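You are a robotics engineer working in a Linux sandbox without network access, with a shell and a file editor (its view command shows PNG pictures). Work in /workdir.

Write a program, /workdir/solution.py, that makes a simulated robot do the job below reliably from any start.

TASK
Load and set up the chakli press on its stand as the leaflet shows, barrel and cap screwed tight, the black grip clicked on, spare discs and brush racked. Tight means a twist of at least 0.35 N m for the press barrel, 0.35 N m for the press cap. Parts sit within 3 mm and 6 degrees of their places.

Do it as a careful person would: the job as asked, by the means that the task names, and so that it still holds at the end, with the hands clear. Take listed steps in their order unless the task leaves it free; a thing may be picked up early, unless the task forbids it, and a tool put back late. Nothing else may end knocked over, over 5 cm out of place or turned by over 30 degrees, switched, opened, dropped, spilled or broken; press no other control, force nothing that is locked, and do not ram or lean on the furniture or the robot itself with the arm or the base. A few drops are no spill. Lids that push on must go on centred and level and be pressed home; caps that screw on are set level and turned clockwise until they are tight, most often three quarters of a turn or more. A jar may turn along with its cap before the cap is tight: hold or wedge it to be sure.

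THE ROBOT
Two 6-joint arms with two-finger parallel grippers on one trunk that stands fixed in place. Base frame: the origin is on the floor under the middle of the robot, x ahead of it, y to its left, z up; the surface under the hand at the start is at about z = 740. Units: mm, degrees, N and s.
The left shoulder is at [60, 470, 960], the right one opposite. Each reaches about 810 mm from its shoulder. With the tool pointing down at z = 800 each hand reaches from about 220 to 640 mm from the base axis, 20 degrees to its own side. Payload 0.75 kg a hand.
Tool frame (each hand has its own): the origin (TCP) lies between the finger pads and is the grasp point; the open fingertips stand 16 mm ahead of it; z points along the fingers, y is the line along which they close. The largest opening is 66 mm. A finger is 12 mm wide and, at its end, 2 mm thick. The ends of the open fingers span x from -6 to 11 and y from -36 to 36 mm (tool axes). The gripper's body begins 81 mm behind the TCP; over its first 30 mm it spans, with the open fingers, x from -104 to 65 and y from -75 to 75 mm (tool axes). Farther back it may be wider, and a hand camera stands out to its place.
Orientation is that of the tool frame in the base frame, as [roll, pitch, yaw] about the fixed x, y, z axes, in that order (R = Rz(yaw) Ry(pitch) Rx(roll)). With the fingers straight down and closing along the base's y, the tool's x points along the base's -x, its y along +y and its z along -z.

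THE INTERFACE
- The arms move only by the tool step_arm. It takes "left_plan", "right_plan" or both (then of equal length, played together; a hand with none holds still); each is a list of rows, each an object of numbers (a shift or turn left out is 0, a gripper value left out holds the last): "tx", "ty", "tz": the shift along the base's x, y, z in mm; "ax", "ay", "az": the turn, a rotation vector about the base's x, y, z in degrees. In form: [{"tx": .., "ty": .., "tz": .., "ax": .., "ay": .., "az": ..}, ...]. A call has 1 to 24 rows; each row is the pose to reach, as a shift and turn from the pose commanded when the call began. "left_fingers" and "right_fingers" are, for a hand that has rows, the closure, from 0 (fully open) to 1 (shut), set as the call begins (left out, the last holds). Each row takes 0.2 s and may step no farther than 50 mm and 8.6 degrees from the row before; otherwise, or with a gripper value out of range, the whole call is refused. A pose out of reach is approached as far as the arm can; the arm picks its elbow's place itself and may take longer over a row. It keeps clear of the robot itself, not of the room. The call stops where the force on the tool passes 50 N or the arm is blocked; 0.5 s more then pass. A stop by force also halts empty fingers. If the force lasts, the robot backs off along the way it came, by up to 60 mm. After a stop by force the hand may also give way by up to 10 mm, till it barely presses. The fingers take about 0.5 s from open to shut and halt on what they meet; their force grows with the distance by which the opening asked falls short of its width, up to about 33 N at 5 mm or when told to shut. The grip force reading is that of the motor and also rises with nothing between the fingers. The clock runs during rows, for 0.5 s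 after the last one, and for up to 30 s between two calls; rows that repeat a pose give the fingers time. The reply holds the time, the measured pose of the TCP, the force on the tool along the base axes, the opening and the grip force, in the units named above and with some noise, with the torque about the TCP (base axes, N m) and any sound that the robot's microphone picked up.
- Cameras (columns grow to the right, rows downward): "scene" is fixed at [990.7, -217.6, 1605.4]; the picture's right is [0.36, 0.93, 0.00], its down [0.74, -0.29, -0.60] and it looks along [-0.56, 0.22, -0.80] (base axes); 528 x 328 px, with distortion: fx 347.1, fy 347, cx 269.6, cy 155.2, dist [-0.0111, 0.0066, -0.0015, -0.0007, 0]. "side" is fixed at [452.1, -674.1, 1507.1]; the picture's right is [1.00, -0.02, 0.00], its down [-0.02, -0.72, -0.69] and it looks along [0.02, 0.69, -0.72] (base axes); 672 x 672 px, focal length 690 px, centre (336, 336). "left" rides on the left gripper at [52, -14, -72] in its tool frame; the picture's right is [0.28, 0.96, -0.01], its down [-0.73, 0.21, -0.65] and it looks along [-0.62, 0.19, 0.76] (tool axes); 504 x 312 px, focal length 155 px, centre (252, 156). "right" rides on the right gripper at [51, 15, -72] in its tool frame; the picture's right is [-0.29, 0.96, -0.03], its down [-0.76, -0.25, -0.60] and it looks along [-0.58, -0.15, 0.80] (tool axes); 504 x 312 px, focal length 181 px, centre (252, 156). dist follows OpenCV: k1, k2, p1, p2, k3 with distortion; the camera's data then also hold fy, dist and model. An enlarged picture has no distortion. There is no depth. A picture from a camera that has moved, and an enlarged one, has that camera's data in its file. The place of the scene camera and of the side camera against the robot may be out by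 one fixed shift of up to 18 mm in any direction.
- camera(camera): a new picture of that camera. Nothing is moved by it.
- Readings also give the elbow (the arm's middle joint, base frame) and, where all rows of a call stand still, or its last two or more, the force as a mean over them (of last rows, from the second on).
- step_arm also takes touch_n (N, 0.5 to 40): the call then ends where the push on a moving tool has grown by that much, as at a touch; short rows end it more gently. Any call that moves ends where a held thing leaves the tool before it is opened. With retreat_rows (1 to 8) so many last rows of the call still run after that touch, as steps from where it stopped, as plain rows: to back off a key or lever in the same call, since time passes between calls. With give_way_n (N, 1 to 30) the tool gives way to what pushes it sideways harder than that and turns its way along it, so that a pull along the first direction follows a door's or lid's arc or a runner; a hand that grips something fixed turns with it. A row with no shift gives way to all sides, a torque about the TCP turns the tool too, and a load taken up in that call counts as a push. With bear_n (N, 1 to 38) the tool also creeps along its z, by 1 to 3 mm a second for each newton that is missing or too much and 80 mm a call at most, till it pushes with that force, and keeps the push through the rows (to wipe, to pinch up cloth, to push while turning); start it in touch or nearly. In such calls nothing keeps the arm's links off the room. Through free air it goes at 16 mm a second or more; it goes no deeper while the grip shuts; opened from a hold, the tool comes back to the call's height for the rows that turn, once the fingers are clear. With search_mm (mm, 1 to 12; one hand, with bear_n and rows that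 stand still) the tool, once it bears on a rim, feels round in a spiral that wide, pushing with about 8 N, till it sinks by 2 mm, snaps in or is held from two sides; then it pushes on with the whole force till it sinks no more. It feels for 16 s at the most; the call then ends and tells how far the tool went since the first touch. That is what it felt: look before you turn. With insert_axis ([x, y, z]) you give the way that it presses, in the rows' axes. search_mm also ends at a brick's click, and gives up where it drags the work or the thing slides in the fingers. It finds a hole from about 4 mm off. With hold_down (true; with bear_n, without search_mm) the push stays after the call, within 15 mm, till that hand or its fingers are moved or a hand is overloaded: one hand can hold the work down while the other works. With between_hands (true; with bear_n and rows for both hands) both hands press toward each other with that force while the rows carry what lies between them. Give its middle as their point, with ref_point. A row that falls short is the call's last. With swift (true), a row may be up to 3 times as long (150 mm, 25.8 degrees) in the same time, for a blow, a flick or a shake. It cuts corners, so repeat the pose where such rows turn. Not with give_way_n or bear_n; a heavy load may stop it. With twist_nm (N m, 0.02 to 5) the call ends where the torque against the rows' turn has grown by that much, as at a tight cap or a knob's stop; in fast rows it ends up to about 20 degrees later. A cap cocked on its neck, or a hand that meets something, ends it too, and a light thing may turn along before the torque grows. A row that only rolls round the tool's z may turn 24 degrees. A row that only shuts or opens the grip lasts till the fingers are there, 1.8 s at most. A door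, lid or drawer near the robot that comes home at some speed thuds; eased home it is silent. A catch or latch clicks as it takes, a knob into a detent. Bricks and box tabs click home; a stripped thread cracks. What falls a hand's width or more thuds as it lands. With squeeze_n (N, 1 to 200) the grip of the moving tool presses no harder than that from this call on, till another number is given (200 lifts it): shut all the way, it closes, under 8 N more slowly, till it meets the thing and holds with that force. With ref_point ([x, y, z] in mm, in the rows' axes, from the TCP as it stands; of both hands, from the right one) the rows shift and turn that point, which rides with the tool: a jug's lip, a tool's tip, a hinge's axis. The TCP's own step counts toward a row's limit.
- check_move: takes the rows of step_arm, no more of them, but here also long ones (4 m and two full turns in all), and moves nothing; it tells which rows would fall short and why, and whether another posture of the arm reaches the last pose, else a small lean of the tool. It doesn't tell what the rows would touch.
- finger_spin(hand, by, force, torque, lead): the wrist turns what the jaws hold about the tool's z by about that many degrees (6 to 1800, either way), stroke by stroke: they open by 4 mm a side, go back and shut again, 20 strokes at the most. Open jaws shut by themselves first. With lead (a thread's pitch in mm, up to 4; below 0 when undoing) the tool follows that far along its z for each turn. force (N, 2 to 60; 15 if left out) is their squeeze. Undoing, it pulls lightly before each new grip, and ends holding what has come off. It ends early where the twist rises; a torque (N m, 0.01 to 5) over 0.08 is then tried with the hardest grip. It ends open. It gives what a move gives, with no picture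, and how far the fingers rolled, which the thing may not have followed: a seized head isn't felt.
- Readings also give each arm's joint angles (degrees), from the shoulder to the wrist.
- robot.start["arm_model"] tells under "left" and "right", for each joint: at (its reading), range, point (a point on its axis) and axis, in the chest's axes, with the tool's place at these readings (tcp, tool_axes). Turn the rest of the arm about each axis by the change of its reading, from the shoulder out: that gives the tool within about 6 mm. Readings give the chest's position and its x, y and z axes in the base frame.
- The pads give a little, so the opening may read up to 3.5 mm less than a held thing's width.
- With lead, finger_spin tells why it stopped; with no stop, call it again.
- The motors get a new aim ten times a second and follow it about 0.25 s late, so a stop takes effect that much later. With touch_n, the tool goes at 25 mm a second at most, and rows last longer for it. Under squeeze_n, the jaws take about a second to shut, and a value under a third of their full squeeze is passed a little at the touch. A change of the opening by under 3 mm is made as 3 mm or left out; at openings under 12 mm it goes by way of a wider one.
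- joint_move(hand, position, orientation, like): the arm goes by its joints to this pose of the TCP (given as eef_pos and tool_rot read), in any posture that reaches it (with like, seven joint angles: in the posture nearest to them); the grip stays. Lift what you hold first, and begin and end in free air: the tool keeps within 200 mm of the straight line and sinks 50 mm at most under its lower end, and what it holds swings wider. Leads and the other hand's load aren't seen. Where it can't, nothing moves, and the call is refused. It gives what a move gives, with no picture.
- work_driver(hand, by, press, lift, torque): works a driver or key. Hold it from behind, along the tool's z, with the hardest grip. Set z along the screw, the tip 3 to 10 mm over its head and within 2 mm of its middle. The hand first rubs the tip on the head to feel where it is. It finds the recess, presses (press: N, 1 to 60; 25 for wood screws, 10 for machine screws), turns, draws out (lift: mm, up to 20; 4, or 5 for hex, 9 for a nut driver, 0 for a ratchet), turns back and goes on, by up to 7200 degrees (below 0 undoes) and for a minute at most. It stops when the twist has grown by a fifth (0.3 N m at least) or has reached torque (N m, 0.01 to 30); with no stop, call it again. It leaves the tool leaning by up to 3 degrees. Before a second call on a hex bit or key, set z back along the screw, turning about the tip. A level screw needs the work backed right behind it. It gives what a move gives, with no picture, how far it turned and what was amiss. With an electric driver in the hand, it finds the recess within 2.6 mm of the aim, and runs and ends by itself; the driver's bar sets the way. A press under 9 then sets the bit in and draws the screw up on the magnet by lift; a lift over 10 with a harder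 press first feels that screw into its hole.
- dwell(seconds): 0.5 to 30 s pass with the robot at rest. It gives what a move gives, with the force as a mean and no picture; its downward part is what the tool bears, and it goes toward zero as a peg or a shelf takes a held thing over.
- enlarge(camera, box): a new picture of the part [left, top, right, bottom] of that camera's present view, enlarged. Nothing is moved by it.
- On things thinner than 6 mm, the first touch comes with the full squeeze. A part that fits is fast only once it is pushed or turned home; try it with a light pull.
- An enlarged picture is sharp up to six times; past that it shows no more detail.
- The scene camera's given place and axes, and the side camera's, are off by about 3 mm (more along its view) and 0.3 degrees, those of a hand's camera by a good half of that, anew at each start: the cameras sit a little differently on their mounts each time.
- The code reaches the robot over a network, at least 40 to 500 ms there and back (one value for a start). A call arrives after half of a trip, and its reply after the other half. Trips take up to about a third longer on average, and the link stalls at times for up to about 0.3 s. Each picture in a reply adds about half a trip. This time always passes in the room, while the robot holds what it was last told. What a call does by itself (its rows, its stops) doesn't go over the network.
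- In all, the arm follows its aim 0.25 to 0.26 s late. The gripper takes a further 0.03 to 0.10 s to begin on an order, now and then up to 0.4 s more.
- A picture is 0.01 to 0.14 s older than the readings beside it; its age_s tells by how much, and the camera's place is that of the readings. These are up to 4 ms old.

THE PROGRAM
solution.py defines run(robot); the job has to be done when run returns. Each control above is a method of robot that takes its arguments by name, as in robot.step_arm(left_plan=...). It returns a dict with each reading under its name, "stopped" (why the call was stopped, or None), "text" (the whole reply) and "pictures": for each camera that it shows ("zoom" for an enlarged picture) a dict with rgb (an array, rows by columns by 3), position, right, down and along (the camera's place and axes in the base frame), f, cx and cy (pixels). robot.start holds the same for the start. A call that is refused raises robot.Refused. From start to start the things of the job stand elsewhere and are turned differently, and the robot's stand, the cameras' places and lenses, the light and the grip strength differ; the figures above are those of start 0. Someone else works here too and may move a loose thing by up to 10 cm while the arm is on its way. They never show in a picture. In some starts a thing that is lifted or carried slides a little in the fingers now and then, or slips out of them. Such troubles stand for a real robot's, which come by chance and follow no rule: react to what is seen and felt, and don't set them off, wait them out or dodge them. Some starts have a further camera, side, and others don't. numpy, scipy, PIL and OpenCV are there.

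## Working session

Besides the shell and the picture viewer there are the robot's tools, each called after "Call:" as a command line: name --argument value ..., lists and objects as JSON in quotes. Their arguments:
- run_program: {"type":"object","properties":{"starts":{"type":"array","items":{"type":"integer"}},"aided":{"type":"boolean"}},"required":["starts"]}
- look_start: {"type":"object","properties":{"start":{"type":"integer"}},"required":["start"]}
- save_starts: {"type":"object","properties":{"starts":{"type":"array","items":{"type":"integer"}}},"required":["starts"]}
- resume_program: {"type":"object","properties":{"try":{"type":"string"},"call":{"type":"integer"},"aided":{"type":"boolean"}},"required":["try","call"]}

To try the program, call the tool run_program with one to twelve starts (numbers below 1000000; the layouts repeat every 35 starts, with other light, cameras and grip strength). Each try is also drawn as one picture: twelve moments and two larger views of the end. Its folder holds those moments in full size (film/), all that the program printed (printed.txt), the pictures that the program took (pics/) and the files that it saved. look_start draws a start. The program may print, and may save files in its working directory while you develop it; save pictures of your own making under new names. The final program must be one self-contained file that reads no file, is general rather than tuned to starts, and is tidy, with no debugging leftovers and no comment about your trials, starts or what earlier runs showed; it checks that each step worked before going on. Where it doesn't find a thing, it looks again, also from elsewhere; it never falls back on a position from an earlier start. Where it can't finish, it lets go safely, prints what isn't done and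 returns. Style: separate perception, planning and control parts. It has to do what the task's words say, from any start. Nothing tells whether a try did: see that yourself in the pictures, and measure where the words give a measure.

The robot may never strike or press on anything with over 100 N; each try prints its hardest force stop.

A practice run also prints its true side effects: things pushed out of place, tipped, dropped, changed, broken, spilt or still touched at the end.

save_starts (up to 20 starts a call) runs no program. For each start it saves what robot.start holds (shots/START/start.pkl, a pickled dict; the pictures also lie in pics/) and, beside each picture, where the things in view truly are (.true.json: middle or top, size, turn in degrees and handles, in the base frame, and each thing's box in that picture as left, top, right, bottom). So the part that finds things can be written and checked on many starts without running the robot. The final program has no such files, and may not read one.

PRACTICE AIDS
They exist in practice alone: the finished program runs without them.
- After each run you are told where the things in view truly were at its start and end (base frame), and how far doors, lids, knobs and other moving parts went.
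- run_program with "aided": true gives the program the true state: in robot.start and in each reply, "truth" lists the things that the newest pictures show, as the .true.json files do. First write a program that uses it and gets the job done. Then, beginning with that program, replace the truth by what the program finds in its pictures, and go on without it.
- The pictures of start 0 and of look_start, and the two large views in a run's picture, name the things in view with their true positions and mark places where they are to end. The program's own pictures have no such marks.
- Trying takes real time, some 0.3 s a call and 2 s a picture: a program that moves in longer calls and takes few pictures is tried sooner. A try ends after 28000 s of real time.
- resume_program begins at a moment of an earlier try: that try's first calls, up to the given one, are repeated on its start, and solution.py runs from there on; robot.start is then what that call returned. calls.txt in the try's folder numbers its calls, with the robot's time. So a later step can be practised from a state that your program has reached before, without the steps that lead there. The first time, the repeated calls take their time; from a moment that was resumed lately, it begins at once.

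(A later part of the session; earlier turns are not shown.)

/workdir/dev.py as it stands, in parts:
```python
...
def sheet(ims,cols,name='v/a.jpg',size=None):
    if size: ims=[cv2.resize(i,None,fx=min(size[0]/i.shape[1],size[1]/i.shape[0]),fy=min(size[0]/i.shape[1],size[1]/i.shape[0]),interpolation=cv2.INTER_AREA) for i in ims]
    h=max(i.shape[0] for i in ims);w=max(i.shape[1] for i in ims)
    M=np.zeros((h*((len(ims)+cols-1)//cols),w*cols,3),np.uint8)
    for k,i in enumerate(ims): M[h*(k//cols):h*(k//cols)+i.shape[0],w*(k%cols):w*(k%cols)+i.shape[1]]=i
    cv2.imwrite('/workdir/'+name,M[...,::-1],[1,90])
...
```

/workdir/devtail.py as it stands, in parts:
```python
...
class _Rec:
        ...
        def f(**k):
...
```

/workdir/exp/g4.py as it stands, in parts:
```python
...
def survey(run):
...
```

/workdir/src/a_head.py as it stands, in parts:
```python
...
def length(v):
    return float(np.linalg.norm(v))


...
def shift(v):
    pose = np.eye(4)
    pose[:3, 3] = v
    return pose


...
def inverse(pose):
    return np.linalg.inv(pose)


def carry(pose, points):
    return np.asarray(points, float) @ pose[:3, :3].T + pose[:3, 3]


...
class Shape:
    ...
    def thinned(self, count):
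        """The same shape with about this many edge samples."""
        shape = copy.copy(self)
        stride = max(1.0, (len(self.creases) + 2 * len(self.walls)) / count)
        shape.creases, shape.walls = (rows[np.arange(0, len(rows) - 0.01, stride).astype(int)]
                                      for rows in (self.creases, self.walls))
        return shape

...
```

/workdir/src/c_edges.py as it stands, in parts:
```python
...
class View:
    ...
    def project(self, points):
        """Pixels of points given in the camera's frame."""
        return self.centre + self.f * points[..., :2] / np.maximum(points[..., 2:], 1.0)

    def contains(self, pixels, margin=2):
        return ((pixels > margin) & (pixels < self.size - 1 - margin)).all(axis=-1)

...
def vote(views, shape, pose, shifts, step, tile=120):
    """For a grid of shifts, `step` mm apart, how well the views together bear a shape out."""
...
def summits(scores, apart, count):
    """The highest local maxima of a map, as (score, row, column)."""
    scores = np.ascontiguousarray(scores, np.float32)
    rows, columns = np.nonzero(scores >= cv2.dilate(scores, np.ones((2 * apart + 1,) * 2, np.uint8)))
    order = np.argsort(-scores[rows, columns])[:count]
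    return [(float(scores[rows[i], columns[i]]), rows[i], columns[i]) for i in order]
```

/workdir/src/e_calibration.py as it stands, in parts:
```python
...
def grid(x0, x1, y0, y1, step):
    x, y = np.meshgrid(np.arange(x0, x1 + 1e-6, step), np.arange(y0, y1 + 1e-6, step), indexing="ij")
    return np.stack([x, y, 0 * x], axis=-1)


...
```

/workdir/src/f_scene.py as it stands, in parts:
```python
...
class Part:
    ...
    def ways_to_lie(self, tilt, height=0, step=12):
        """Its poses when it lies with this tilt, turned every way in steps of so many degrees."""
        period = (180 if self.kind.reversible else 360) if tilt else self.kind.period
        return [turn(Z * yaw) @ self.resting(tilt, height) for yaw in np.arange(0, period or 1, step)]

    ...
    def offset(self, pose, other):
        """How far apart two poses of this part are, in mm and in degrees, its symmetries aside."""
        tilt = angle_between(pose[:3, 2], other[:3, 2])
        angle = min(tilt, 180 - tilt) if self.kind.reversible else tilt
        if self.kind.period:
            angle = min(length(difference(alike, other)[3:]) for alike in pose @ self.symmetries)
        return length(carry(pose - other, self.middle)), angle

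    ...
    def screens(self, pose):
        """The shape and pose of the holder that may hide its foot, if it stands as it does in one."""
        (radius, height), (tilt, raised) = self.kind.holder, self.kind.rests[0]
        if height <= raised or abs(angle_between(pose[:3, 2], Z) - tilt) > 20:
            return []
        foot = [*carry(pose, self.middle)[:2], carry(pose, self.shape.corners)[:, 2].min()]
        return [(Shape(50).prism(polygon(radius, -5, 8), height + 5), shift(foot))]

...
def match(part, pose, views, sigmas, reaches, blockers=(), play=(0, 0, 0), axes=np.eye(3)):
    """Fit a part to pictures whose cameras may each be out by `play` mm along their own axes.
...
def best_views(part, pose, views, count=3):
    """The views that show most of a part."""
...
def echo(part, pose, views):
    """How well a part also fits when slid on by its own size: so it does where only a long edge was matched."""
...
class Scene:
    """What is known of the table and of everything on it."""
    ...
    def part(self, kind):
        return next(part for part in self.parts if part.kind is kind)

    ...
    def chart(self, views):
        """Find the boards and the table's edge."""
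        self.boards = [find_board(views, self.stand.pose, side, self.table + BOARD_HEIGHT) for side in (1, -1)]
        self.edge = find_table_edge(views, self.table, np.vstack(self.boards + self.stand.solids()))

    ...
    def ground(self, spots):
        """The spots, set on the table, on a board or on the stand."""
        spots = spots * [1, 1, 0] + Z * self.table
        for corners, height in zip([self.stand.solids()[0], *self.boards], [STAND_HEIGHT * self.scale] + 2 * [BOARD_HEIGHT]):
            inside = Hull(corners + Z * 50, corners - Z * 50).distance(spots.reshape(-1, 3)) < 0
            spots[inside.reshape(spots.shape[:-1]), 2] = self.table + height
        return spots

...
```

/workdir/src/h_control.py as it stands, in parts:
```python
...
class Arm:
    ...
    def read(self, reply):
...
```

```bash
cd /workdir
./lg 037_start2 | cut -c1-170 | sed -n '/stand shift/,$p' | head -50; python mv.py 037_start2 2>&1 | head -20; cat mv.py | head -30
```

```text
123 stand shift [-140. -30. -0.] ['black grip', 'black grip'] 93.22 0.69
128 see black grip 0.9 232 [0.04 0.2 0.1] [0.3 0.3 -0.0]
130 see black grip 0.9 222 [0.06 0.1 -0.6] [0.3 0.1 -0.0]
130 see black grip 0.92 455 [-0.2 -0.2 0.5] [-0.0 0.0 -0.0]
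131 settle [0.68 0.3 1.6 0.1 -0.0 -0.0]
133 closed black grip gap 39.8 of 41.37 [-0.5 -0.1 -1.2 -0.0 -0.1 0.0]
136 held black grip 0.84 215 39.8 [-0.2 -0.1 -0.2] [-0.2 -0.4 -0.]
137 down 2 [-0.76 -0.4 -1.3 0.0 0.0 -0.1]
142 stand shift [-140. -30. -0.] [] 93.22 0.69
142 drag [-140. -30. -0.] 5.28
147 see stand 0.85 [430] [0.0 0.6 -0.1 0.0]
149 see stand 0.1 [380] [2.92 -10.4 0.7 -0.2]
151 see stand 0.16 [553] [23.0 7.1 0.1 0.3]
151 see stand 0.83 [557] [-0.1 0.0 0.7 -0.0]
151 drag [-140. -30. -0.] inf
151 drag [-140. -30. -0.] inf
151 MISHAP the stand could not be taken
151 stand shift [-220. -60. -0.] [] 189.54 0.48
151 drag [-220. -60. -0.] inf
151 drag [-220. -60. -0.] inf
151 drag [-220. -60. -0.] inf
151 MISHAP the stand could not be taken
151 stand shift [-220. -60. -0.] [] 189.54 0.48
151 drag [-220. -60. -0.] inf
151 drag [-220. -60. -0.] inf
151 drag [-220. -60. -0.] inf
151 MISHAP the stand could not be taken
151 stand shift [-220. -60. -0.] [] 189.54 0.48
151 drag [-220. -60. -0.] inf
151 drag [-220. -60. -0.] inf
151 drag [-220. -60. -0.] inf
151 MISHAP the stand could not be taken
151 stand shift [-220. -60. -0.] [] 189.54 0.48
151 drag [-220. -60. -0.] inf
151 drag [-220. -60. -0.] inf
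151 drag [-220. -60. -0.] inf
151 MISHAP the stand could not be taken
151 stand shift [-220. -60. -0.] [] 189.54 0.48
151 drag [-220. -60. -0.] inf
151 drag [-220. -60. -0.] inf
151 drag [-220. -60. -0.] inf
151 MISHAP the stand could not be taken
152 END mem 204
"""mv.py RUN.. : things that moved while no hand was near"""
import sys; from dev import *
for run in sys.argv[1:]:
    i=-1;last={};out=[];H0=None
    for n,k,r in readlog(run,False):
        if n=='note': continue
        i+=1
        if 'left_eef_pos' not in r: continue
        H=np.array([r['left_eef_pos'],r['right_eef_pos']]); H0=H if H0 is None else H0; cnt={}
        for t in r.get('truth') or []:
            if 'centre' not in t: continue
            cnt[t['name']]=cnt.get(t['name'],0)+1
            v=np.r_[t['centre'],t['yaw'],t['tilt']]; nm=t['name']+str(cnt[t['name']])
            if nm in last:
                d=wrap(v-last[nm]); d[:3]=(v-last[nm])[:3]
                far=min(np.linalg.norm(H-v[:3],axis=1).min(),np.linalg.norm(H0-last[nm][:3],axis=1).min())
                if (length(d[:3])>4 or (abs(d[3])>10 and v[4]>30) or abs(d[4])>10) and far>75 and 'stand' not in nm: out.append(f'{i}:{nm[-12:]}{d.astype(int)} far{far:.0f}{" close" if any("fingers" in x for x in k) else ""}')
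            last[nm]=v
        H0=H
    if out: print(os.path.basename(run),*out[:3],flush=True)
```

```bash
cd /workdir && cat src/c_edges.py
```

```text
# ============================================================================ perception: edges

class View:
    """A picture with its pinhole camera and its edge map."""

    def __init__(self, picture):
        self.rgb = np.ascontiguousarray(picture["rgb"], np.uint8)
        self.f = float(picture["f"])
        self.centre = np.array([picture["cx"], picture["cy"]], float) - 0.5
        self.size = np.array(self.rgb.shape[1::-1])
        self.pose = frame(picture["position"], picture["down"], picture["along"])
        self.blockers = []      # (shape, pose in the camera's frame, margin) of what stands in the way
        self.joints = None      # the readings of the arm that took it
        self.maps = {}

    def project(self, points):
        """Pixels of points given in the camera's frame."""
        return self.centre + self.f * points[..., :2] / np.maximum(points[..., 2:], 1.0)

    def contains(self, pixels, margin=2):
        return ((pixels > margin) & (pixels < self.size - 1 - margin)).all(axis=-1)

    def edges(self):
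        return edge_map(self.rgb)

    def blocked(self):
        """The pixels that the hand and what it holds cover."""
        mask = np.zeros(self.rgb.shape[:2], np.uint8)
        for shape, pose, _ in self.blockers:
            for hull, _ in shape.solids:
                pixels = self.project(carry(pose, hull.corners)).clip(-3e4, 3e4).astype(np.int32)
                cv2.fillConvexPoly(mask, cv2.convexHull(pixels), 1)
        return cv2.dilate(mask, np.ones((13, 13), np.uint8)) > 0

    def clear(self, points, blockers=()):
        """Which points (camera frame) nothing hides."""
        seen = np.ones(len(points), bool)
        for shape, pose, margin in [*self.blockers, *blockers]:
            if seen.any():
                back = inverse(pose)
                seen[seen] = ~shape.hides(carry(back, points[seen]), back[:3, 3], margin)
        return seen


def edge_map(rgb, blur=0.8):
    """Per pixel: the colour gradient squared as a complex number, and the brightness gradient."""
    colour = cv2.GaussianBlur(cv2.cvtColor(rgb.astype(np.float32), cv2.COLOR_RGB2YCrCb), (0, 0), blur)
    gain = 18 / (cv2.GaussianBlur(colour[..., 0], (0, 0), 3) + 45)
    weights = np.float32([1, 1.6, 1.6])
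    gx = cv2.Sobel(colour, -1, 1, 0) * weights * gain[..., None]
    gy = cv2.Sobel(colour, -1, 0, 1) * weights * gain[..., None]
    total = np.ones((1, 3), np.float32)
    return cv2.merge([cv2.transform(gx * gx - gy * gy, total), cv2.transform(2 * gx * gy, total),
                      gx[..., 0], gy[..., 0]])


def edge_belief(power):
    """From 0 for grain to 1 for a plain edge."""
    power = np.maximum(power, 0)
    return power / (power + 9.0)


class Contour:
    """A shape's visible edges in one view, for a pose in the camera's frame."""

    def __init__(self, view, shape, pose, blockers=()):
        self.view = view
        rows = shape.outline(inverse(pose)[:3, 3])
        self.total = len(rows)
        points = carry(pose, rows[:, :3])
        pixels = view.project(points)
        along = view.project(points + 0.1 * rows[:, 3:6] @ pose[:3, :3].T) - pixels
        keep = view.contains(pixels) & (points[:, 2] > 15)
        keep &= np.linalg.norm(along, axis=1) * points[:, 2] > 0.025 * view.f
        keep[keep] = view.clear(points[keep], blockers)
        self.points, self.pixels, self.along = rows[keep, :3], pixels[keep], unit(along[keep])
        self.normals = self.along[:, ::-1] * [1, -1]
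        darker = view.project(points[keep] + 0.1 * rows[keep, 6:] @ pose[:3, :3].T) - self.pixels
        self.dark = np.sign((darker * self.normals).sum(axis=1)) * rows[keep, 6:].any(axis=1)
        self.px_per_mm = view.f / np.median(points[keep, 2]) if keep.any() else 1.0

    def __len__(self):
        return len(self.points)

    def power(self, spots):
        """The edge power across each sample at its own row of pixel spots."""
        e = cv2.remap(self.view.edges, spots.astype(np.float32), None, cv2.INTER_LINEAR)
        nx, ny = self.normals.T[..., None].astype(np.float32)
        power = e[..., 0] * (nx * nx - ny * ny) + e[..., 1] * (2 * nx * ny)
        power = np.maximum(2 * power - np.hypot(e[..., 0], e[..., 1]), 0)
        return power * ((e[..., 2] * nx + e[..., 3] * ny) * self.dark[:, None] <= 0)

    def profile(self, reach):
        steps = np.arange(-reach, reach + 1)
        spots = self.pixels[:, None] + steps[:, None] * self.normals[:, None]
        return np.mean([np.sqrt(self.power(spots + side * self.along[:, None])) for side in (-1.5, 0, 1.5)], axis=0)

    def candidates(self, reach, count=4):
        """The strongest edges across each sample: their offsets in pixels and their beliefs."""
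        strength = self.profile(reach + 1)
        before, at, after = strength[:, :-2], strength[:, 1:-1], strength[:, 2:]
        halo = cv2.dilate(strength, np.ones((1, 7), np.uint8))[:, 1:-1] * 0.3
        peaks = np.where((at > before) & (at >= after) & (at > halo), at, 0)
        best = np.argsort(-peaks, axis=1)[:, :count]
        fine = np.clip(0.5 * (after - before) / np.maximum(2 * at - before - after, 1e-6), -0.5, 0.5)
        return best - reach + np.take_along_axis(fine, best, 1), edge_belief(np.take_along_axis(peaks, best, 1) ** 2)

    def support(self, tolerance=0.3):
        """For each sample, how well the picture bears it out, from 0 to 1."""
        if not len(self):
            return np.zeros(0)
        sigma = max(0.9, tolerance * self.px_per_mm)
        offsets, beliefs = self.candidates(int(2 * sigma + 1), 2)
        return (beliefs * np.exp(-0.5 * (offsets / sigma) ** 2)).max(axis=1)


@dataclass
class Sight:
    """A shape in a view; `place` gives its pose in the camera's frame for the unknowns of a fit."""
    view: View
    shape: Shape
    place: object
    blockers: list = field(default_factory=list)

    def contour(self, unknowns):
        return Contour(self.view, self.shape, self.place(unknowns), self.blockers)


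@dataclass
class Fit:
    unknowns: np.ndarray
    covariance: np.ndarray
    scores: np.ndarray      # per sight
    counts: np.ndarray

    @property
    def score(self):
        return float(self.scores @ self.counts / (self.counts.sum() + 4))


def fit_edges(sights, sigmas, reaches, start=None):
    """Find the unknowns (zero-mean, with these spreads) that lay the shapes' edges on the pictures' edges.

    `reaches` tells, round by round, how many mm to either side of an edge are searched.
    """
    sigmas = np.asarray(sigmas, float)
    x = np.zeros(len(sigmas)) if start is None else np.array(start, float)
    free = np.flatnonzero(sigmas > 0)
    prior = np.diag(sigmas[free] ** -2.0)
    information = prior
    for reach in reaches:
        rows = [row for row in (edge_equations(s, x, free, sigmas, reach) for s in sights) if row]
        if not rows:
            break
        slopes, offsets, beliefs, wide, narrow = (np.concatenate(column) for column in zip(*rows))
        step = np.zeros(len(free))
        for blend in (0, 0.15, 0.3, 0.45, 0.6, 0.75, 0.9, 1, 1):
            sigma = wide ** (1 - blend) * narrow ** blend
            miss = offsets - (slopes @ step)[:, None]
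            weights = beliefs * np.exp(-0.5 * (miss / sigma[:, None]) ** 2)
            weights /= (weights.sum(axis=1, keepdims=True) + 0.25) * (2 * sigma[:, None]) ** 2
            information = prior + slopes.T @ (slopes * weights.sum(axis=1)[:, None])
            step = np.linalg.solve(information, slopes.T @ (weights * offsets).sum(axis=1) - prior @ x[free])
        x[free] += step
    covariance = np.zeros((len(x), len(x)))
    covariance[np.ix_(free, free)] = np.linalg.inv(information)
    supports = [sight.contour(x).support() for sight in sights]
    return Fit(x, covariance, np.array([s.mean() if len(s) else 0.0 for s in supports]),
               np.array([len(s) for s in supports]))


def edge_equations(sight, x, free, sigmas, reach):
    """How each edge sample moves with the unknowns, and where the picture offers edges for it."""
    contour = sight.contour(x)
    if len(contour) < 6:
        return None
    slopes = np.zeros((len(contour), len(free)))
    for column, i in enumerate(free):
        probe = x.copy()
        probe[i] += 0.01 * sigmas[i]
        moved = sight.view.project(carry(sight.place(probe), contour.points)) - contour.pixels
        slopes[:, column] = (moved * contour.normals).sum(axis=1) / (0.01 * sigmas[i])
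    pixels = int(np.clip(reach * contour.px_per_mm, 3, 60))
    offsets, beliefs = contour.candidates(pixels)
    narrow = max(0.6, 0.15 * contour.px_per_mm, pixels / 12)
    return slopes, offsets, beliefs, np.full(len(contour), max(pixels / 2, narrow)), np.full(len(contour), narrow)


ORIENTATIONS = 12


def orientation_bin(normals):
    return np.round(np.arctan2(normals[..., 1], normals[..., 0]) * ORIENTATIONS / np.pi).astype(int) % ORIENTATIONS


def orientation_maps(view, cell):
    """For each edge direction, the belief in such an edge near each cell of pixels; -1 where nothing is seen."""
    if cell not in view.maps:
        real, imaginary = (cv2.GaussianBlur(view.edges[..., i], (0, 0), 0.8) for i in (0, 1))
        size = np.hypot(real, imaginary) + 1e-6
        belief = edge_belief(size) * np.minimum(1, 2 * size / cv2.dilate(size, np.ones((5, 5), np.uint8)))
        real, imaginary = real / size, imaginary / size
        thin = np.s_[cell // 2::cell, cell // 2::cell]
        maps = []
        for a in np.arange(ORIENTATIONS, dtype=np.float32) * np.float32(2 * np.pi / ORIENTATIONS):
            match = belief * np.maximum(3 * (real * np.cos(a) + imaginary * np.sin(a)) - 2, 0)
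            maps.append(cv2.GaussianBlur(cv2.dilate(match, np.ones((cell + 1,) * 2, np.uint8))[thin], (0, 0), 0.6))
        maps = np.where(view.blocked()[thin], np.float32(-1), maps)
        view.maps[cell] = np.pad(maps, ((0, 0), (1, 1), (1, 1)), constant_values=-1)
    return view.maps[cell]


def slide(view, shape, pose, shifts, step):
    """Slide a shape by each shift: which share of its edges the picture bears out, and which share it shows."""
    middle = shifts.mean(axis=0)
    seen_as = inverse(view.pose) @ shift(middle) @ pose
    rows = shape.outline(inverse(seen_as)[:3, 3])
    points = carry(seen_as, rows[:, :3])
    along = view.project(points + 0.1 * rows[:, 3:6] @ seen_as[:3, :3].T) - view.project(points)
    cell = int(np.clip(round(step * view.f / max(seen_as[2, 3], 30)), 2, 16))
    maps = orientation_maps(view, cell)
    moves = ((shifts - middle) @ view.pose[:3, :3]).astype(np.float32)
    x, y, z = points.T.astype(np.float32)[:, :, None] + moves.T[:, None]
    zoom = np.float32(view.f / cell) / np.maximum(z, 1)
    index = orientation_bin(along[:, ::-1] * [1, -1])[:, None].astype(np.int32)
    for coordinate, centre, size in ((y, view.centre[1], maps.shape[1]), (x, view.centre[0], maps.shape[2])):
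        at = coordinate * zoom + np.float32((centre + 0.5) / cell + 1)
        index = index * size + at.clip(0, size - 1).astype(np.int32)
    beliefs = maps.take(index)
    return np.maximum(beliefs, 0).mean(axis=0), (beliefs >= 0).mean(axis=0)


def likely_shifts(view, shape, pose, reach, count, plane=None):
    """The shifts across the view (or in a plane), up to `reach` mm, at which a shape best matches the picture."""
    steps = np.linspace(-reach, reach, 29)
    shifts = np.stack(np.meshgrid(steps, steps), axis=-1) @ (view.pose[:3, :2] if plane is None else plane).T
    borne, shown = slide(view, shape.thinned(200), pose, shifts.reshape(-1, 3), reach / 14)
    return [shifts[row, column] for _, row, column in summits((borne / (shown + 0.1)).reshape(29, 29), 2, count)]


def vote(views, shape, pose, shifts, step, tile=120):
    """For a grid of shifts, `step` mm apart, how well the views together bear a shape out."""
    borne, shown = np.zeros((2, *shifts.shape[:2]))
    middle = carry(pose, shape.corners.mean(axis=0))
    size = np.ptp(shape.corners, axis=0).max() / 3
    rows, columns = np.indices(shifts.shape[:2]) // int(tile / step)
    tiles = rows * 100 + columns
    for view in views:
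        centres = carry(inverse(view.pose), shifts + middle)
        near = view.contains(view.project(centres), -size * view.f / np.maximum(centres[..., 2:], 50))
        near &= centres[..., 2] > 50
        for number in np.unique(tiles[near]):
            chosen = near & (tiles == number)
            more_borne, more_shown = slide(view, shape, pose, shifts[chosen], step)
            borne[chosen] += more_borne
            shown[chosen] += more_shown
    return borne / (shown + 0.4)


def summits(scores, apart, count):
    """The highest local maxima of a map, as (score, row, column)."""
    scores = np.ascontiguousarray(scores, np.float32)
    rows, columns = np.nonzero(scores >= cv2.dilate(scores, np.ones((2 * apart + 1,) * 2, np.uint8)))
    order = np.argsort(-scores[rows, columns])[:count]
    return [(float(scores[rows[i], columns[i]]), rows[i], columns[i]) for i in order]
```

```bash
cd /workdir && cat dev.py | head -80; cat rb.py; cat exp/h4.py
```

```text
import os
os.environ['OPENBLAS_NUM_THREADS']='1'
import glob,pickle,json,time,itertools
for _f in sorted(glob.glob('/workdir/src/[a-y]_*.py')): exec(compile(open(_f).read(),_f,'exec'))
np.set_printoptions(precision=2,suppress=True,linewidth=170)
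from scipy.spatial.transform import Rotation as Rot
def rpose(r,h):
    P=shift(r[h+'_eef_pos']); P[:3,:3]=Rot.from_euler('xyz',r[h+'_tool_rot'],degrees=True).as_matrix(); return P
def draw(view,contours,sc=1,text=''):
    im=cv2.resize(view.rgb,None,fx=sc,fy=sc,interpolation=cv2.INTER_CUBIC)
    for c in contours:
        for u,s in zip(c.pixels,c.support()):
            cv2.circle(im,tuple((((u+.5)*sc-.5)*16).astype(int)),12,(0,255,0) if s>.4 else (255,0,255),-1,cv2.LINE_AA,4)
    cv2.putText(im,text,(3,14),0,.45,(0,255,255),1)
    return im
def sheet(ims,cols,name='v/a.jpg',size=None):
    if size: ims=[cv2.resize(i,None,fx=min(size[0]/i.shape[1],size[1]/i.shape[0]),fy=min(size[0]/i.shape[1],size[1]/i.shape[0]),interpolation=cv2.INTER_AREA) for i in ims]
    h=max(i.shape[0] for i in ims);w=max(i.shape[1] for i in ims)
    M=np.zeros((h*((len(ims)+cols-1)//cols),w*cols,3),np.uint8)
    for k,i in enumerate(ims): M[h*(k//cols):h*(k//cols)+i.shape[0],w*(k%cols):w*(k%cols)+i.shape[1]]=i
    cv2.imwrite('/workdir/'+name,M[...,::-1],[1,90])
def S(s): return np.diag([s,s,s,1.])
def note(*a): pass
def say(*a): print(*[round(float(x),2) if isinstance(x,(float,np.floating)) else x for x in a])
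def show(*a): pass
def readlog(run,pics=True):
    if not os.path.isdir(run): run=glob.glob(f'/workdir/runs/{run}')[0]
    f=open(run+'/log.pkl','rb')
    while True:
        try: n,k,r=pickle.load(f)
        except Exception: return
        if n!='note' and pics:
            for p in (r.get('pictures') or {}).values(): p['rgb']=cv2.imdecode(np.frombuffer(p['rgb'],np.uint8),1)
        yield n,k,r
def plot(series,title='',size=(480,330),lines=False,xl=None,yl=None):
    im=np.full((size[1],size[0],3),255,np.uint8); A=np.vstack([np.c_[x,y] for x,y in series]); lo,hi=A.min(0),A.max(0)
    if xl: lo[0],hi[0]=xl
    if yl: lo[1],hi[1]=yl
    f=lambda p:(np.array([30,size[1]-18])+(np.array(p)-lo)/(hi-lo+1e-9)*[size[0]-40,-size[1]+30]).astype(int)
    for a in (0,1):
        r=(hi[a]-lo[a])/5+1e-9; st=10**np.floor(np.log10(r)); st*=5 if r/st>5 else 2 if r/st>2 else 1
        for t in np.arange(np.ceil(lo[a]/st),hi[a]/st)*st:
            p,q=lo.copy(),hi.copy(); p[a]=q[a]=t; cv2.line(im,f(p),f(q),(220,220,220) if abs(t)>1e-9 else (120,120,120)); cv2.putText(im,f'{t:.3g}',f(p)+([-8,13] if a==0 else [-29,3]),0,.33,(0,0,0))
    for (x,y),c in zip(series,itertools.cycle([(220,0,0),(0,0,220),(0,160,0),(200,120,0),(160,0,160),(0,160,160)])):
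        P=f(np.c_[x,y])
        for p in P: cv2.circle(im,p,1,c,-1)
        if lines: cv2.polylines(im,[P.astype(np.int32)],False,c)
    cv2.putText(im,title,(40,14),0,.45,(0,0,0)); return im
class Stub: pass
def views009(run):
    V=[];tag=None
    for n,k,r in readlog(run):
        if n=='start': rb=Stub(); rb.start=r; A={h:Arm(rb,h) for h in('left','right')}
        if n=='note' and k!='lag': tag=k
        if n!='note' and 'left_eef_pos' in r: last=r
        if n=='enlarge':
            a=A[k['camera']]; a.read(last); v=View(r['pictures']['zoom']); v.arm=a; v.joints=a.measured; v.gap=a.gap; v.tag=tag; V.append(v)
    return A,V,rb.start
def seat(v):
    a=v.arm; v.pose=a.chain.pose(v.joints+a.offsets)@a.mount; v.blockers=[(fingers_shape(round(v.gap)),inverse(a.mount),1.0)]; return v
def cal009(s):
    A,V,st=views009(f'009_start{s}'); stand,scale,c=pickle.load(open(f'/workdir/runs/009_start{s}/cal.pkl','rb'))
    for h,a in A.items(): a.offsets,a.mount=c[h]
    return A,[seat(v) for v in V],stand,scale
S009=[1,2,8,10,13,15,17,19,21,22,25,32]

def replay(run):
    """arms (calibrated as logged), views with .n (call number) and .arm, notes"""
    V=[];N={};i=-1
    for n,k,r in readlog(run):
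        if n=='note': N.setdefault(k,[]).append((i,*r)); continue
        i+=1
        if n=='start': rb=Stub(); rb.start=r; A={h:Arm(rb,h) for h in('left','right')}; N['start']=r
        if 'left_eef_pos' in r: last=r
        if n=='enlarge' and k['camera'] in A:
            a=A[k['camera']]; a.read(last); v=View(r['pictures']['zoom']); v.arm=a; v.joints=a.measured; v.gap=a.gap; v.n=i; v.truth=r.get('truth'); V.append(v)
    for h,a in A.items(): a.offsets,a.mount=N['cal'][0][3][h]
    return A,[seat(v) for v in V],N
"""rb.py RUN thing [RUN thing ...] : the last two best raw pictures of a thing, cropped"""
import sys; from dev import *
ims=[]
for run,name in zip(sys.argv[1::2],sys.argv[2::2]):
    i=-1;got=[];c=None
    for n,k,r in readlog(run,False):
        if n=='note': continue
        i+=1
        if n!='enlarge': continue
        for t in r.get('truth') or []:
            if name in t['name']:
                if c is None or np.abs(np.array(t['centre'])-c).max()>2: got=[]
                c=np.array(t['centre']); p=r['pictures']['zoom']; d=c-p['position']; z=d@p['along']
                got.append((i,np.array([p['cx']+p['f']*(d@p['right'])/z,p['cy']+p['f']*(d@p['down'])/z]),75*p['f']/z,p))
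    for i,m,h,p in sorted(got,key=lambda g:np.abs((g[1]-[252,156])/[252,156]).max())[:2]:
        im=cv2.imdecode(np.frombuffer(p['rgb'],np.uint8),1)
        im=cv2.warpAffine(im,np.array([[1,0,h-m[0]],[0,1,h-m[1]]])*110/h,(220,220),flags=cv2.INTER_CUBIC); cv2.putText(im,f'{run[9:]} {i}',(3,14),0,.45,(0,255,255),1); ims.append(im)
sheet(ims,min(6,len(ims)))
import sys,time; sys.path.insert(0,'/workdir')
from dev import *
import dev
run,name,tn,a,b,R=sys.argv[1:7]; R=int(R)
A,V,N=replay(run)
_,stand,scale,_=N['cal'][0]; _,boards,edge,poses=N['scene'][0]
sc=Scene(stand,scale); sc.boards,sc.edge=boards,edge
for p,P in zip(sc.parts,poses): p.pose=P
T=[t for v in V if v.n<=int(b) for t in v.truth if 'stand' in t['name']]
sc.stand.pose=shift(np.array(T[-1]['centre'])-T[0]['centre'])@turn(Z*(T[-1]['yaw']-T[0]['yaw']),stand[:3,3])@stand
part=[p for p in sc.parts if p.name==name][0]; part.pose=None
views=[v for v in V if int(a)<=v.n<=int(b)]
t=[t for v in views for t in v.truth if tn in t['name']][0]; c=np.array(t['centre']); print(run,name,[v.n for v in views],c,t['tilt'])
spots=sc.ground(grid(c[0]-R,c[0]+R,c[1]-R,c[1]+R,5))
t0=time.time(); F=search(part,landings(part,spots,5),views,5,39); print(time.time()-t0)
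for i,f in sorted(enumerate(F),key=lambda f:-f[1].evidence)[:5]: print(i,carry(f.pose,part.middle)-c,round(angle_between(f.pose[:3,2],Z)),round(f.score,2),round(f.evidence,1),sc.plausible(part,f),round(sc.sunk(part,f.pose),1))
```

```bash
cd /workdir && cat > exp/g5.py <<'EOF'
"""rank of the true discs among the guesses of the first survey"""
import sys; sys.path.insert(0,'/workdir')
runs=sys.argv[1:]; sys.argv[1:]=[]
exec(open('/workdir/exp/g4.py').read())
for run in runs:
    SV,stand,scale,T=survey(run); dev.say=lambda *a:0
    sc=Scene(stand,scale); sc.chart(SV); part=sc.parts[0]
    off=[t for t in T if t['name']=='press stand'][0]['centre']-sc.stand.centre
    C=[np.array(t['centre'])-off for t in T if 'steel press disc' in t['name']]
    spots=sc.ground(grid(220,720,-600,620,5)); sparse=part.shape.thinned(100)
    G=sorted([(score, shift(spots[row, column]) @ pose) for pose in part.ways_to_lie(90) for score,row,column in summits(vote(SV,sparse,pose,spots,5,160),3,34)],key=lambda g:-g[0])
    tried=[]
    for s,pose in G:
        if all(length(carry(pose-p,part.middle))>12.5 or part.offset(pose,p)[1]>25 for _,p in tried): tried.append((s,pose))
    out=[]
    for c in C:
        r=[(i,s,p) for i,(s,p) in enumerate(tried) if length(carry(p,part.middle)-c)<9]
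        if r:
            i,s,p=r[0]; ch=best_views(part,p,SV); f=match(part,p,ch,[5,5,4,6,6,12],[7,4,2.5,1.5],part.screens(p),(1,1,0))
            out.append(f'#{i}:{s:.2f} e{length(carry(p,part.middle)-c):.0f}>{length(carry(f.pose,part.middle)-c):.0f} {f.score:.2f} ec{echo(part,f.pose,ch):.2f}')
        else: out.append('none')
    print(run[5:],*out,sep=' | ',flush=True)
    if os.environ.get('PIC'):
        c=C[int(os.environ['PIC'])]; ims=[]
        for v in SV:
            m=v.project(carry(inverse(v.pose),c))
            if v.contains(m): ims.append(cv2.warpAffine(v.rgb,np.array([[1,0,100-m[0]],[0,1,100-m[1]]])*1.6,(320,320),flags=cv2.INTER_CUBIC))
        sheet(ims,4)
EOF
PIC=4 python exp/g5.py runs/028_start5 runs/037_start5
```

```text
028_start5 | #3:0.60 e4>3 0.77 ec0.16 | #9:0.57 e3>3 0.70 ec0.21 | #10:0.56 e5>4 0.68 ec0.21 | #4:0.59 e4>1 0.66 ec0.15 | #38:0.50 e4>2 0.71 ec0.13 | #8:0.57 e3>5 0.71 ec0.15
037_start5 | #3:0.60 e3>2 0.75 ec0.16 | #5:0.59 e3>3 0.72 ec0.24 | #8:0.58 e5>2 0.67 ec0.20 | #4:0.59 e4>2 0.71 ec0.17 | #34:0.51 e4>2 0.72 ec0.13 | #6:0.59 e3>4 0.72 ec0.16
```

View /workdir/v/a.jpg

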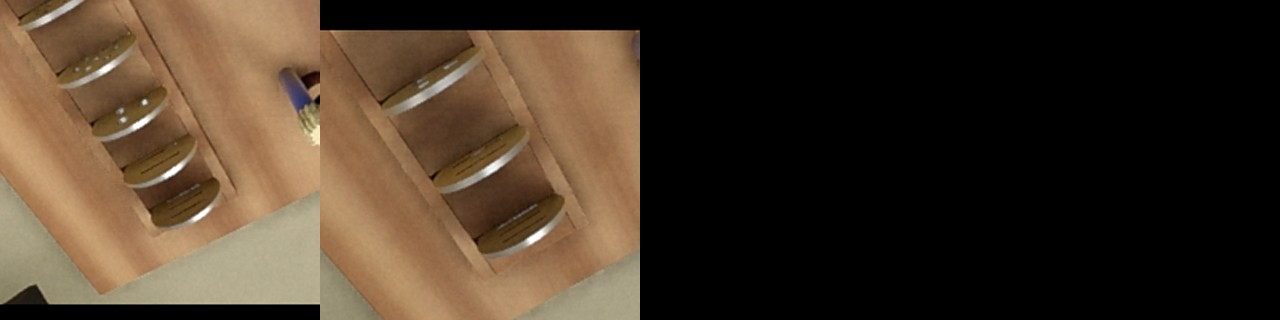

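```bash
cd /workdir && (ls -d runs/03[0157]_* | xargs -P2 -n6 python exp/g5.py 2>&1) | sed -E 's/:0\.[0-9]+ e[0-9]+>/ /g; s/ ec0\.[01][0-9]//g' | cut -c1-170
```

```text
030_start22 | #17 2 0.75 ec0.20 | #2 4 0.74 | #3 3 0.76 | #1 2 0.78 ec0.22 | #7 2 0.73 ec0.25 | #0 3 0.74
030_start0 | #2 8 0.72 ec0.27 | #0 7 0.70 ec0.33 | #3 7 0.69 ec0.24 | #7 7 0.73 ec0.20 | none | #1 9 0.65
030_start23 | #14 3 0.51 | #3 3 0.57 ec0.21 | #2 2 0.57 | #1 2 0.50 | #21 2 0.56 | #0 4 0.58 ec0.20
030_start13 | #10 8 0.43 ec0.43 | #3 2 0.71 ec0.32 | #2 4 0.68 ec0.26 | #5 2 0.72 | #7 1 0.69 | #4 2 0.72
030_start4 | #18 4 0.50 | #1 3 0.55 ec0.21 | #7 4 0.61 | #9 3 0.55 ec0.21 | #13 3 0.52 | #0 3 0.59
030_start14 | #2 1 0.78 | #23 1 0.79 ec0.28 | #10 2 0.65 | #3 1 0.74 | #4 1 0.72 ec0.22 | #1 2 0.79
030_start5 | #3 3 0.77 | #10 3 0.70 ec0.21 | #5 3 0.69 | #4 2 0.73 | #23 2 0.74 | #6 4 0.72
030_start15 | #7 7 0.68 ec0.25 | #6 3 0.63 ec0.26 | #2 4 0.59 ec0.24 | #4 3 0.70 ec0.25 | #5 3 0.63 | #0 3 0.65
030_start7 | #6 4 0.79 ec0.23 | #7 2 0.75 ec0.24 | #2 3 0.75 ec0.25 | #4 3 0.74 ec0.27 | #8 4 0.74 | #3 3 0.75
030_start17 | #8 2 0.68 ec0.25 | #7 2 0.63 ec0.23 | #3 1 0.64 ec0.20 | #1 1 0.73 ec0.25 | #9 2 0.67 | #12 3 0.75
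030_start8 | #1 1 0.81 | #4 2 0.72 ec0.26 | #9 2 0.71 ec0.22 | #6 2 0.78 ec0.29 | #7 2 0.71 ec0.24 | #2 4 0.62
030_start20 | #1 2 0.74 | #13 3 0.75 ec0.23 | #3 3 0.67 | #2 3 0.75 ec0.28 | #5 2 0.71 ec0.22 | #4 4 0.69
031_start24 | #6 3 0.72 ec0.22 | #13 3 0.74 ec0.25 | #1 3 0.72 | #2 3 0.75 ec0.21 | #4 3 0.74 | #7 3 0.68
031_start39 | #12 3 0.68 ec0.20 | #4 2 0.72 ec0.28 | #11 4 0.71 ec0.21 | #6 3 0.68 ec0.25 | #8 2 0.63 | #1 2 0.70
031_start40 | #10 3 0.63 | #9 2 0.65 ec0.22 | #8 2 0.52 | #6 2 0.66 ec0.25 | #12 1 0.60 | #1 5 0.69
031_start26 | #8 4 0.78 | #11 4 0.74 | #10 3 0.71 | #2 5 0.63 | #5 5 0.69 | #1 6 0.70
031_start50 | #3 3 0.73 ec0.20 | #2 4 0.72 ec0.39 | #0 4 0.64 | #4 3 0.67 ec0.22 | #9 2 0.52 | #1 2 0.68
031_start27 | #13 2 0.74 | #14 1 0.67 ec0.24 | #6 2 0.76 | #7 2 0.73 | #12 2 0.66 | #15 2 0.69
031_start58 | #5 3 0.69 | #3 3 0.70 ec0.22 | #4 3 0.68 | #2 4 0.64 ec0.30 | #9 3 0.71 | #6 7 0.77
031_start28 | #11 4 0.65 | #1 10 0.66 ec0.26 | #6 2 0.59 | #0 3 0.70 | #2 5 0.55 ec0.20 | #3 3 0.71
031_start60 | #4 3 0.66 | #1 1 0.66 ec0.23 | #2 1 0.62 | #3 1 0.64 | #5 2 0.70 | #6 1 0.67
031_start35 | #2 7 0.71 ec0.21 | #1 8 0.68 ec0.22 | #3 6 0.68 | none | #11 6 0.69 | #0 9 0.65
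031_start67 | #6 2 0.54 | #1 3 0.64 ec0.29 | #22 2 0.58 | #8 2 0.61 | #16 2 0.62 | #3 2 0.64
031_start38 | #5 1 0.77 ec0.27 | #17 1 0.76 ec0.20 | #9 1 0.70 | #4 1 0.74 ec0.25 | #8 1 0.77 | #0 1 0.76
035_start102 | #1 2 0.65 ec0.26 | #2 2 0.81 ec0.36 | #18 2 0.73 ec0.21 | #5 2 0.76 | #7 1 0.71 | #4 1 0.76
035_start39 | #12 3 0.73 | #4 2 0.73 ec0.28 | #11 4 0.70 ec0.23 | #8 5 0.61 ec0.26 | #7 2 0.65 | #2 4 0.64 ec0.20
035_start11 | #0 3 0.65 | #4 5 0.65 ec0.28 | #7 3 0.60 ec0.21 | #6 4 0.72 | #2 3 0.66 | #1 4 0.72
035_start71 | #3 4 0.74 | #8 1 0.80 ec0.22 | #15 1 0.72 ec0.25 | #4 2 0.78 | #10 3 0.75 | #2 1 0.77
035_start29 | #4 2 0.66 | #10 2 0.63 ec0.29 | #8 1 0.56 ec0.22 | #0 0 0.64 | #9 1 0.63 | #3 2 0.66
035_start88 | #0 3 0.66 | #11 2 0.64 ec0.24 | #4 2 0.58 | #6 2 0.67 ec0.21 | #12 3 0.57 | #5 2 0.70
035_start30 | #4 4 0.66 ec0.23 | #8 2 0.66 ec0.25 | #3 3 0.62 | #2 4 0.66 | #1 4 0.61 | #0 4 0.72
035_start95 | #6 1 0.52 | #4 4 0.62 ec0.33 | #2 1 0.50 ec0.24 | #0 2 0.56 | #5 4 0.55 | #3 3 0.62
035_start31 | #3 5 0.67 | #6 6 0.70 ec0.20 | #5 4 0.70 ec0.20 | #1 3 0.70 | #4 4 0.69 | #2 3 0.69
035_start98 | #8 4 0.71 | #6 2 0.66 ec0.25 | #3 2 0.72 | #1 3 0.72 | #0 3 0.72 | #2 4 0.63
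035_start34 | #19 3 0.80 ec0.21 | #13 3 0.72 ec0.22 | #0 3 0.76 | #1 3 0.80 ec0.21 | #4 4 0.75 | #9 4 0.58
037_start0 | #2 8 0.72 ec0.25 | #1 8 0.68 ec0.24 | #7 7 0.68 ec0.25 | #3 7 0.73 | #8 9 0.67 ec0.22 | #0 7 0.77
037_start10 | #1 2 0.78 | #2 3 0.76 ec0.27 | #3 2 0.76 ec0.20 | #8 2 0.79 | #4 2 0.73 | #0 2 0.75
037_start23 | #17 3 0.50 | #2 4 0.56 ec0.24 | #3 2 0.56 | #1 2 0.52 ec0.23 | #28 2 0.52 | #0 2 0.63
037_start12 | #11 5 0.67 | #27 4 0.81 ec0.20 | #14 4 0.78 | #13 4 0.75 ec0.20 | #8 3 0.80 | #4 5 0.80
037_start28 | #12 4 0.63 | #1 11 0.66 ec0.24 | #7 9 0.43 | #0 3 0.69 | #3 5 0.55 | #2 3 0.67
037_start15 | #7 3 0.71 ec0.23 | #1 4 0.62 ec0.27 | #3 4 0.62 ec0.30 | #2 3 0.69 ec0.25 | #8 2 0.64 | #0 2 0.67
037_start33 | #8 3 0.75 | #9 3 0.74 ec0.21 | #10 3 0.72 | #6 4 0.77 ec0.21 | #7 3 0.71 | #4 4 0.81
037_start17 | #8 2 0.70 ec0.27 | #5 2 0.66 ec0.22 | #2 1 0.66 ec0.20 | #3 1 0.72 ec0.27 | #6 2 0.67 | #11 2 0.73
037_start5 | #3 2 0.75 | #5 3 0.72 ec0.24 | #8 2 0.67 ec0.20 | #4 2 0.71 | #34 2 0.72 | #6 4 0.72
037_start2 | #13 3 0.72 | #2 3 0.66 ec0.26 | #5 3 0.69 ec0.29 | #7 4 0.68 ec0.28 | #10 4 0.72 | #3 3 0.73 ec0.28
037_start8 | #2 1 0.81 | #5 2 0.74 ec0.27 | #10 2 0.66 ec0.20 | #8 2 0.77 ec0.28 | #6 2 0.72 ec0.23 | #4 4 0.78
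037_start22 | #19 4 0.74 | #1 4 0.73 | #3 4 0.76 | #2 3 0.80 ec0.22 | #13 3 0.77 ec0.20 | #0 4 0.76
```

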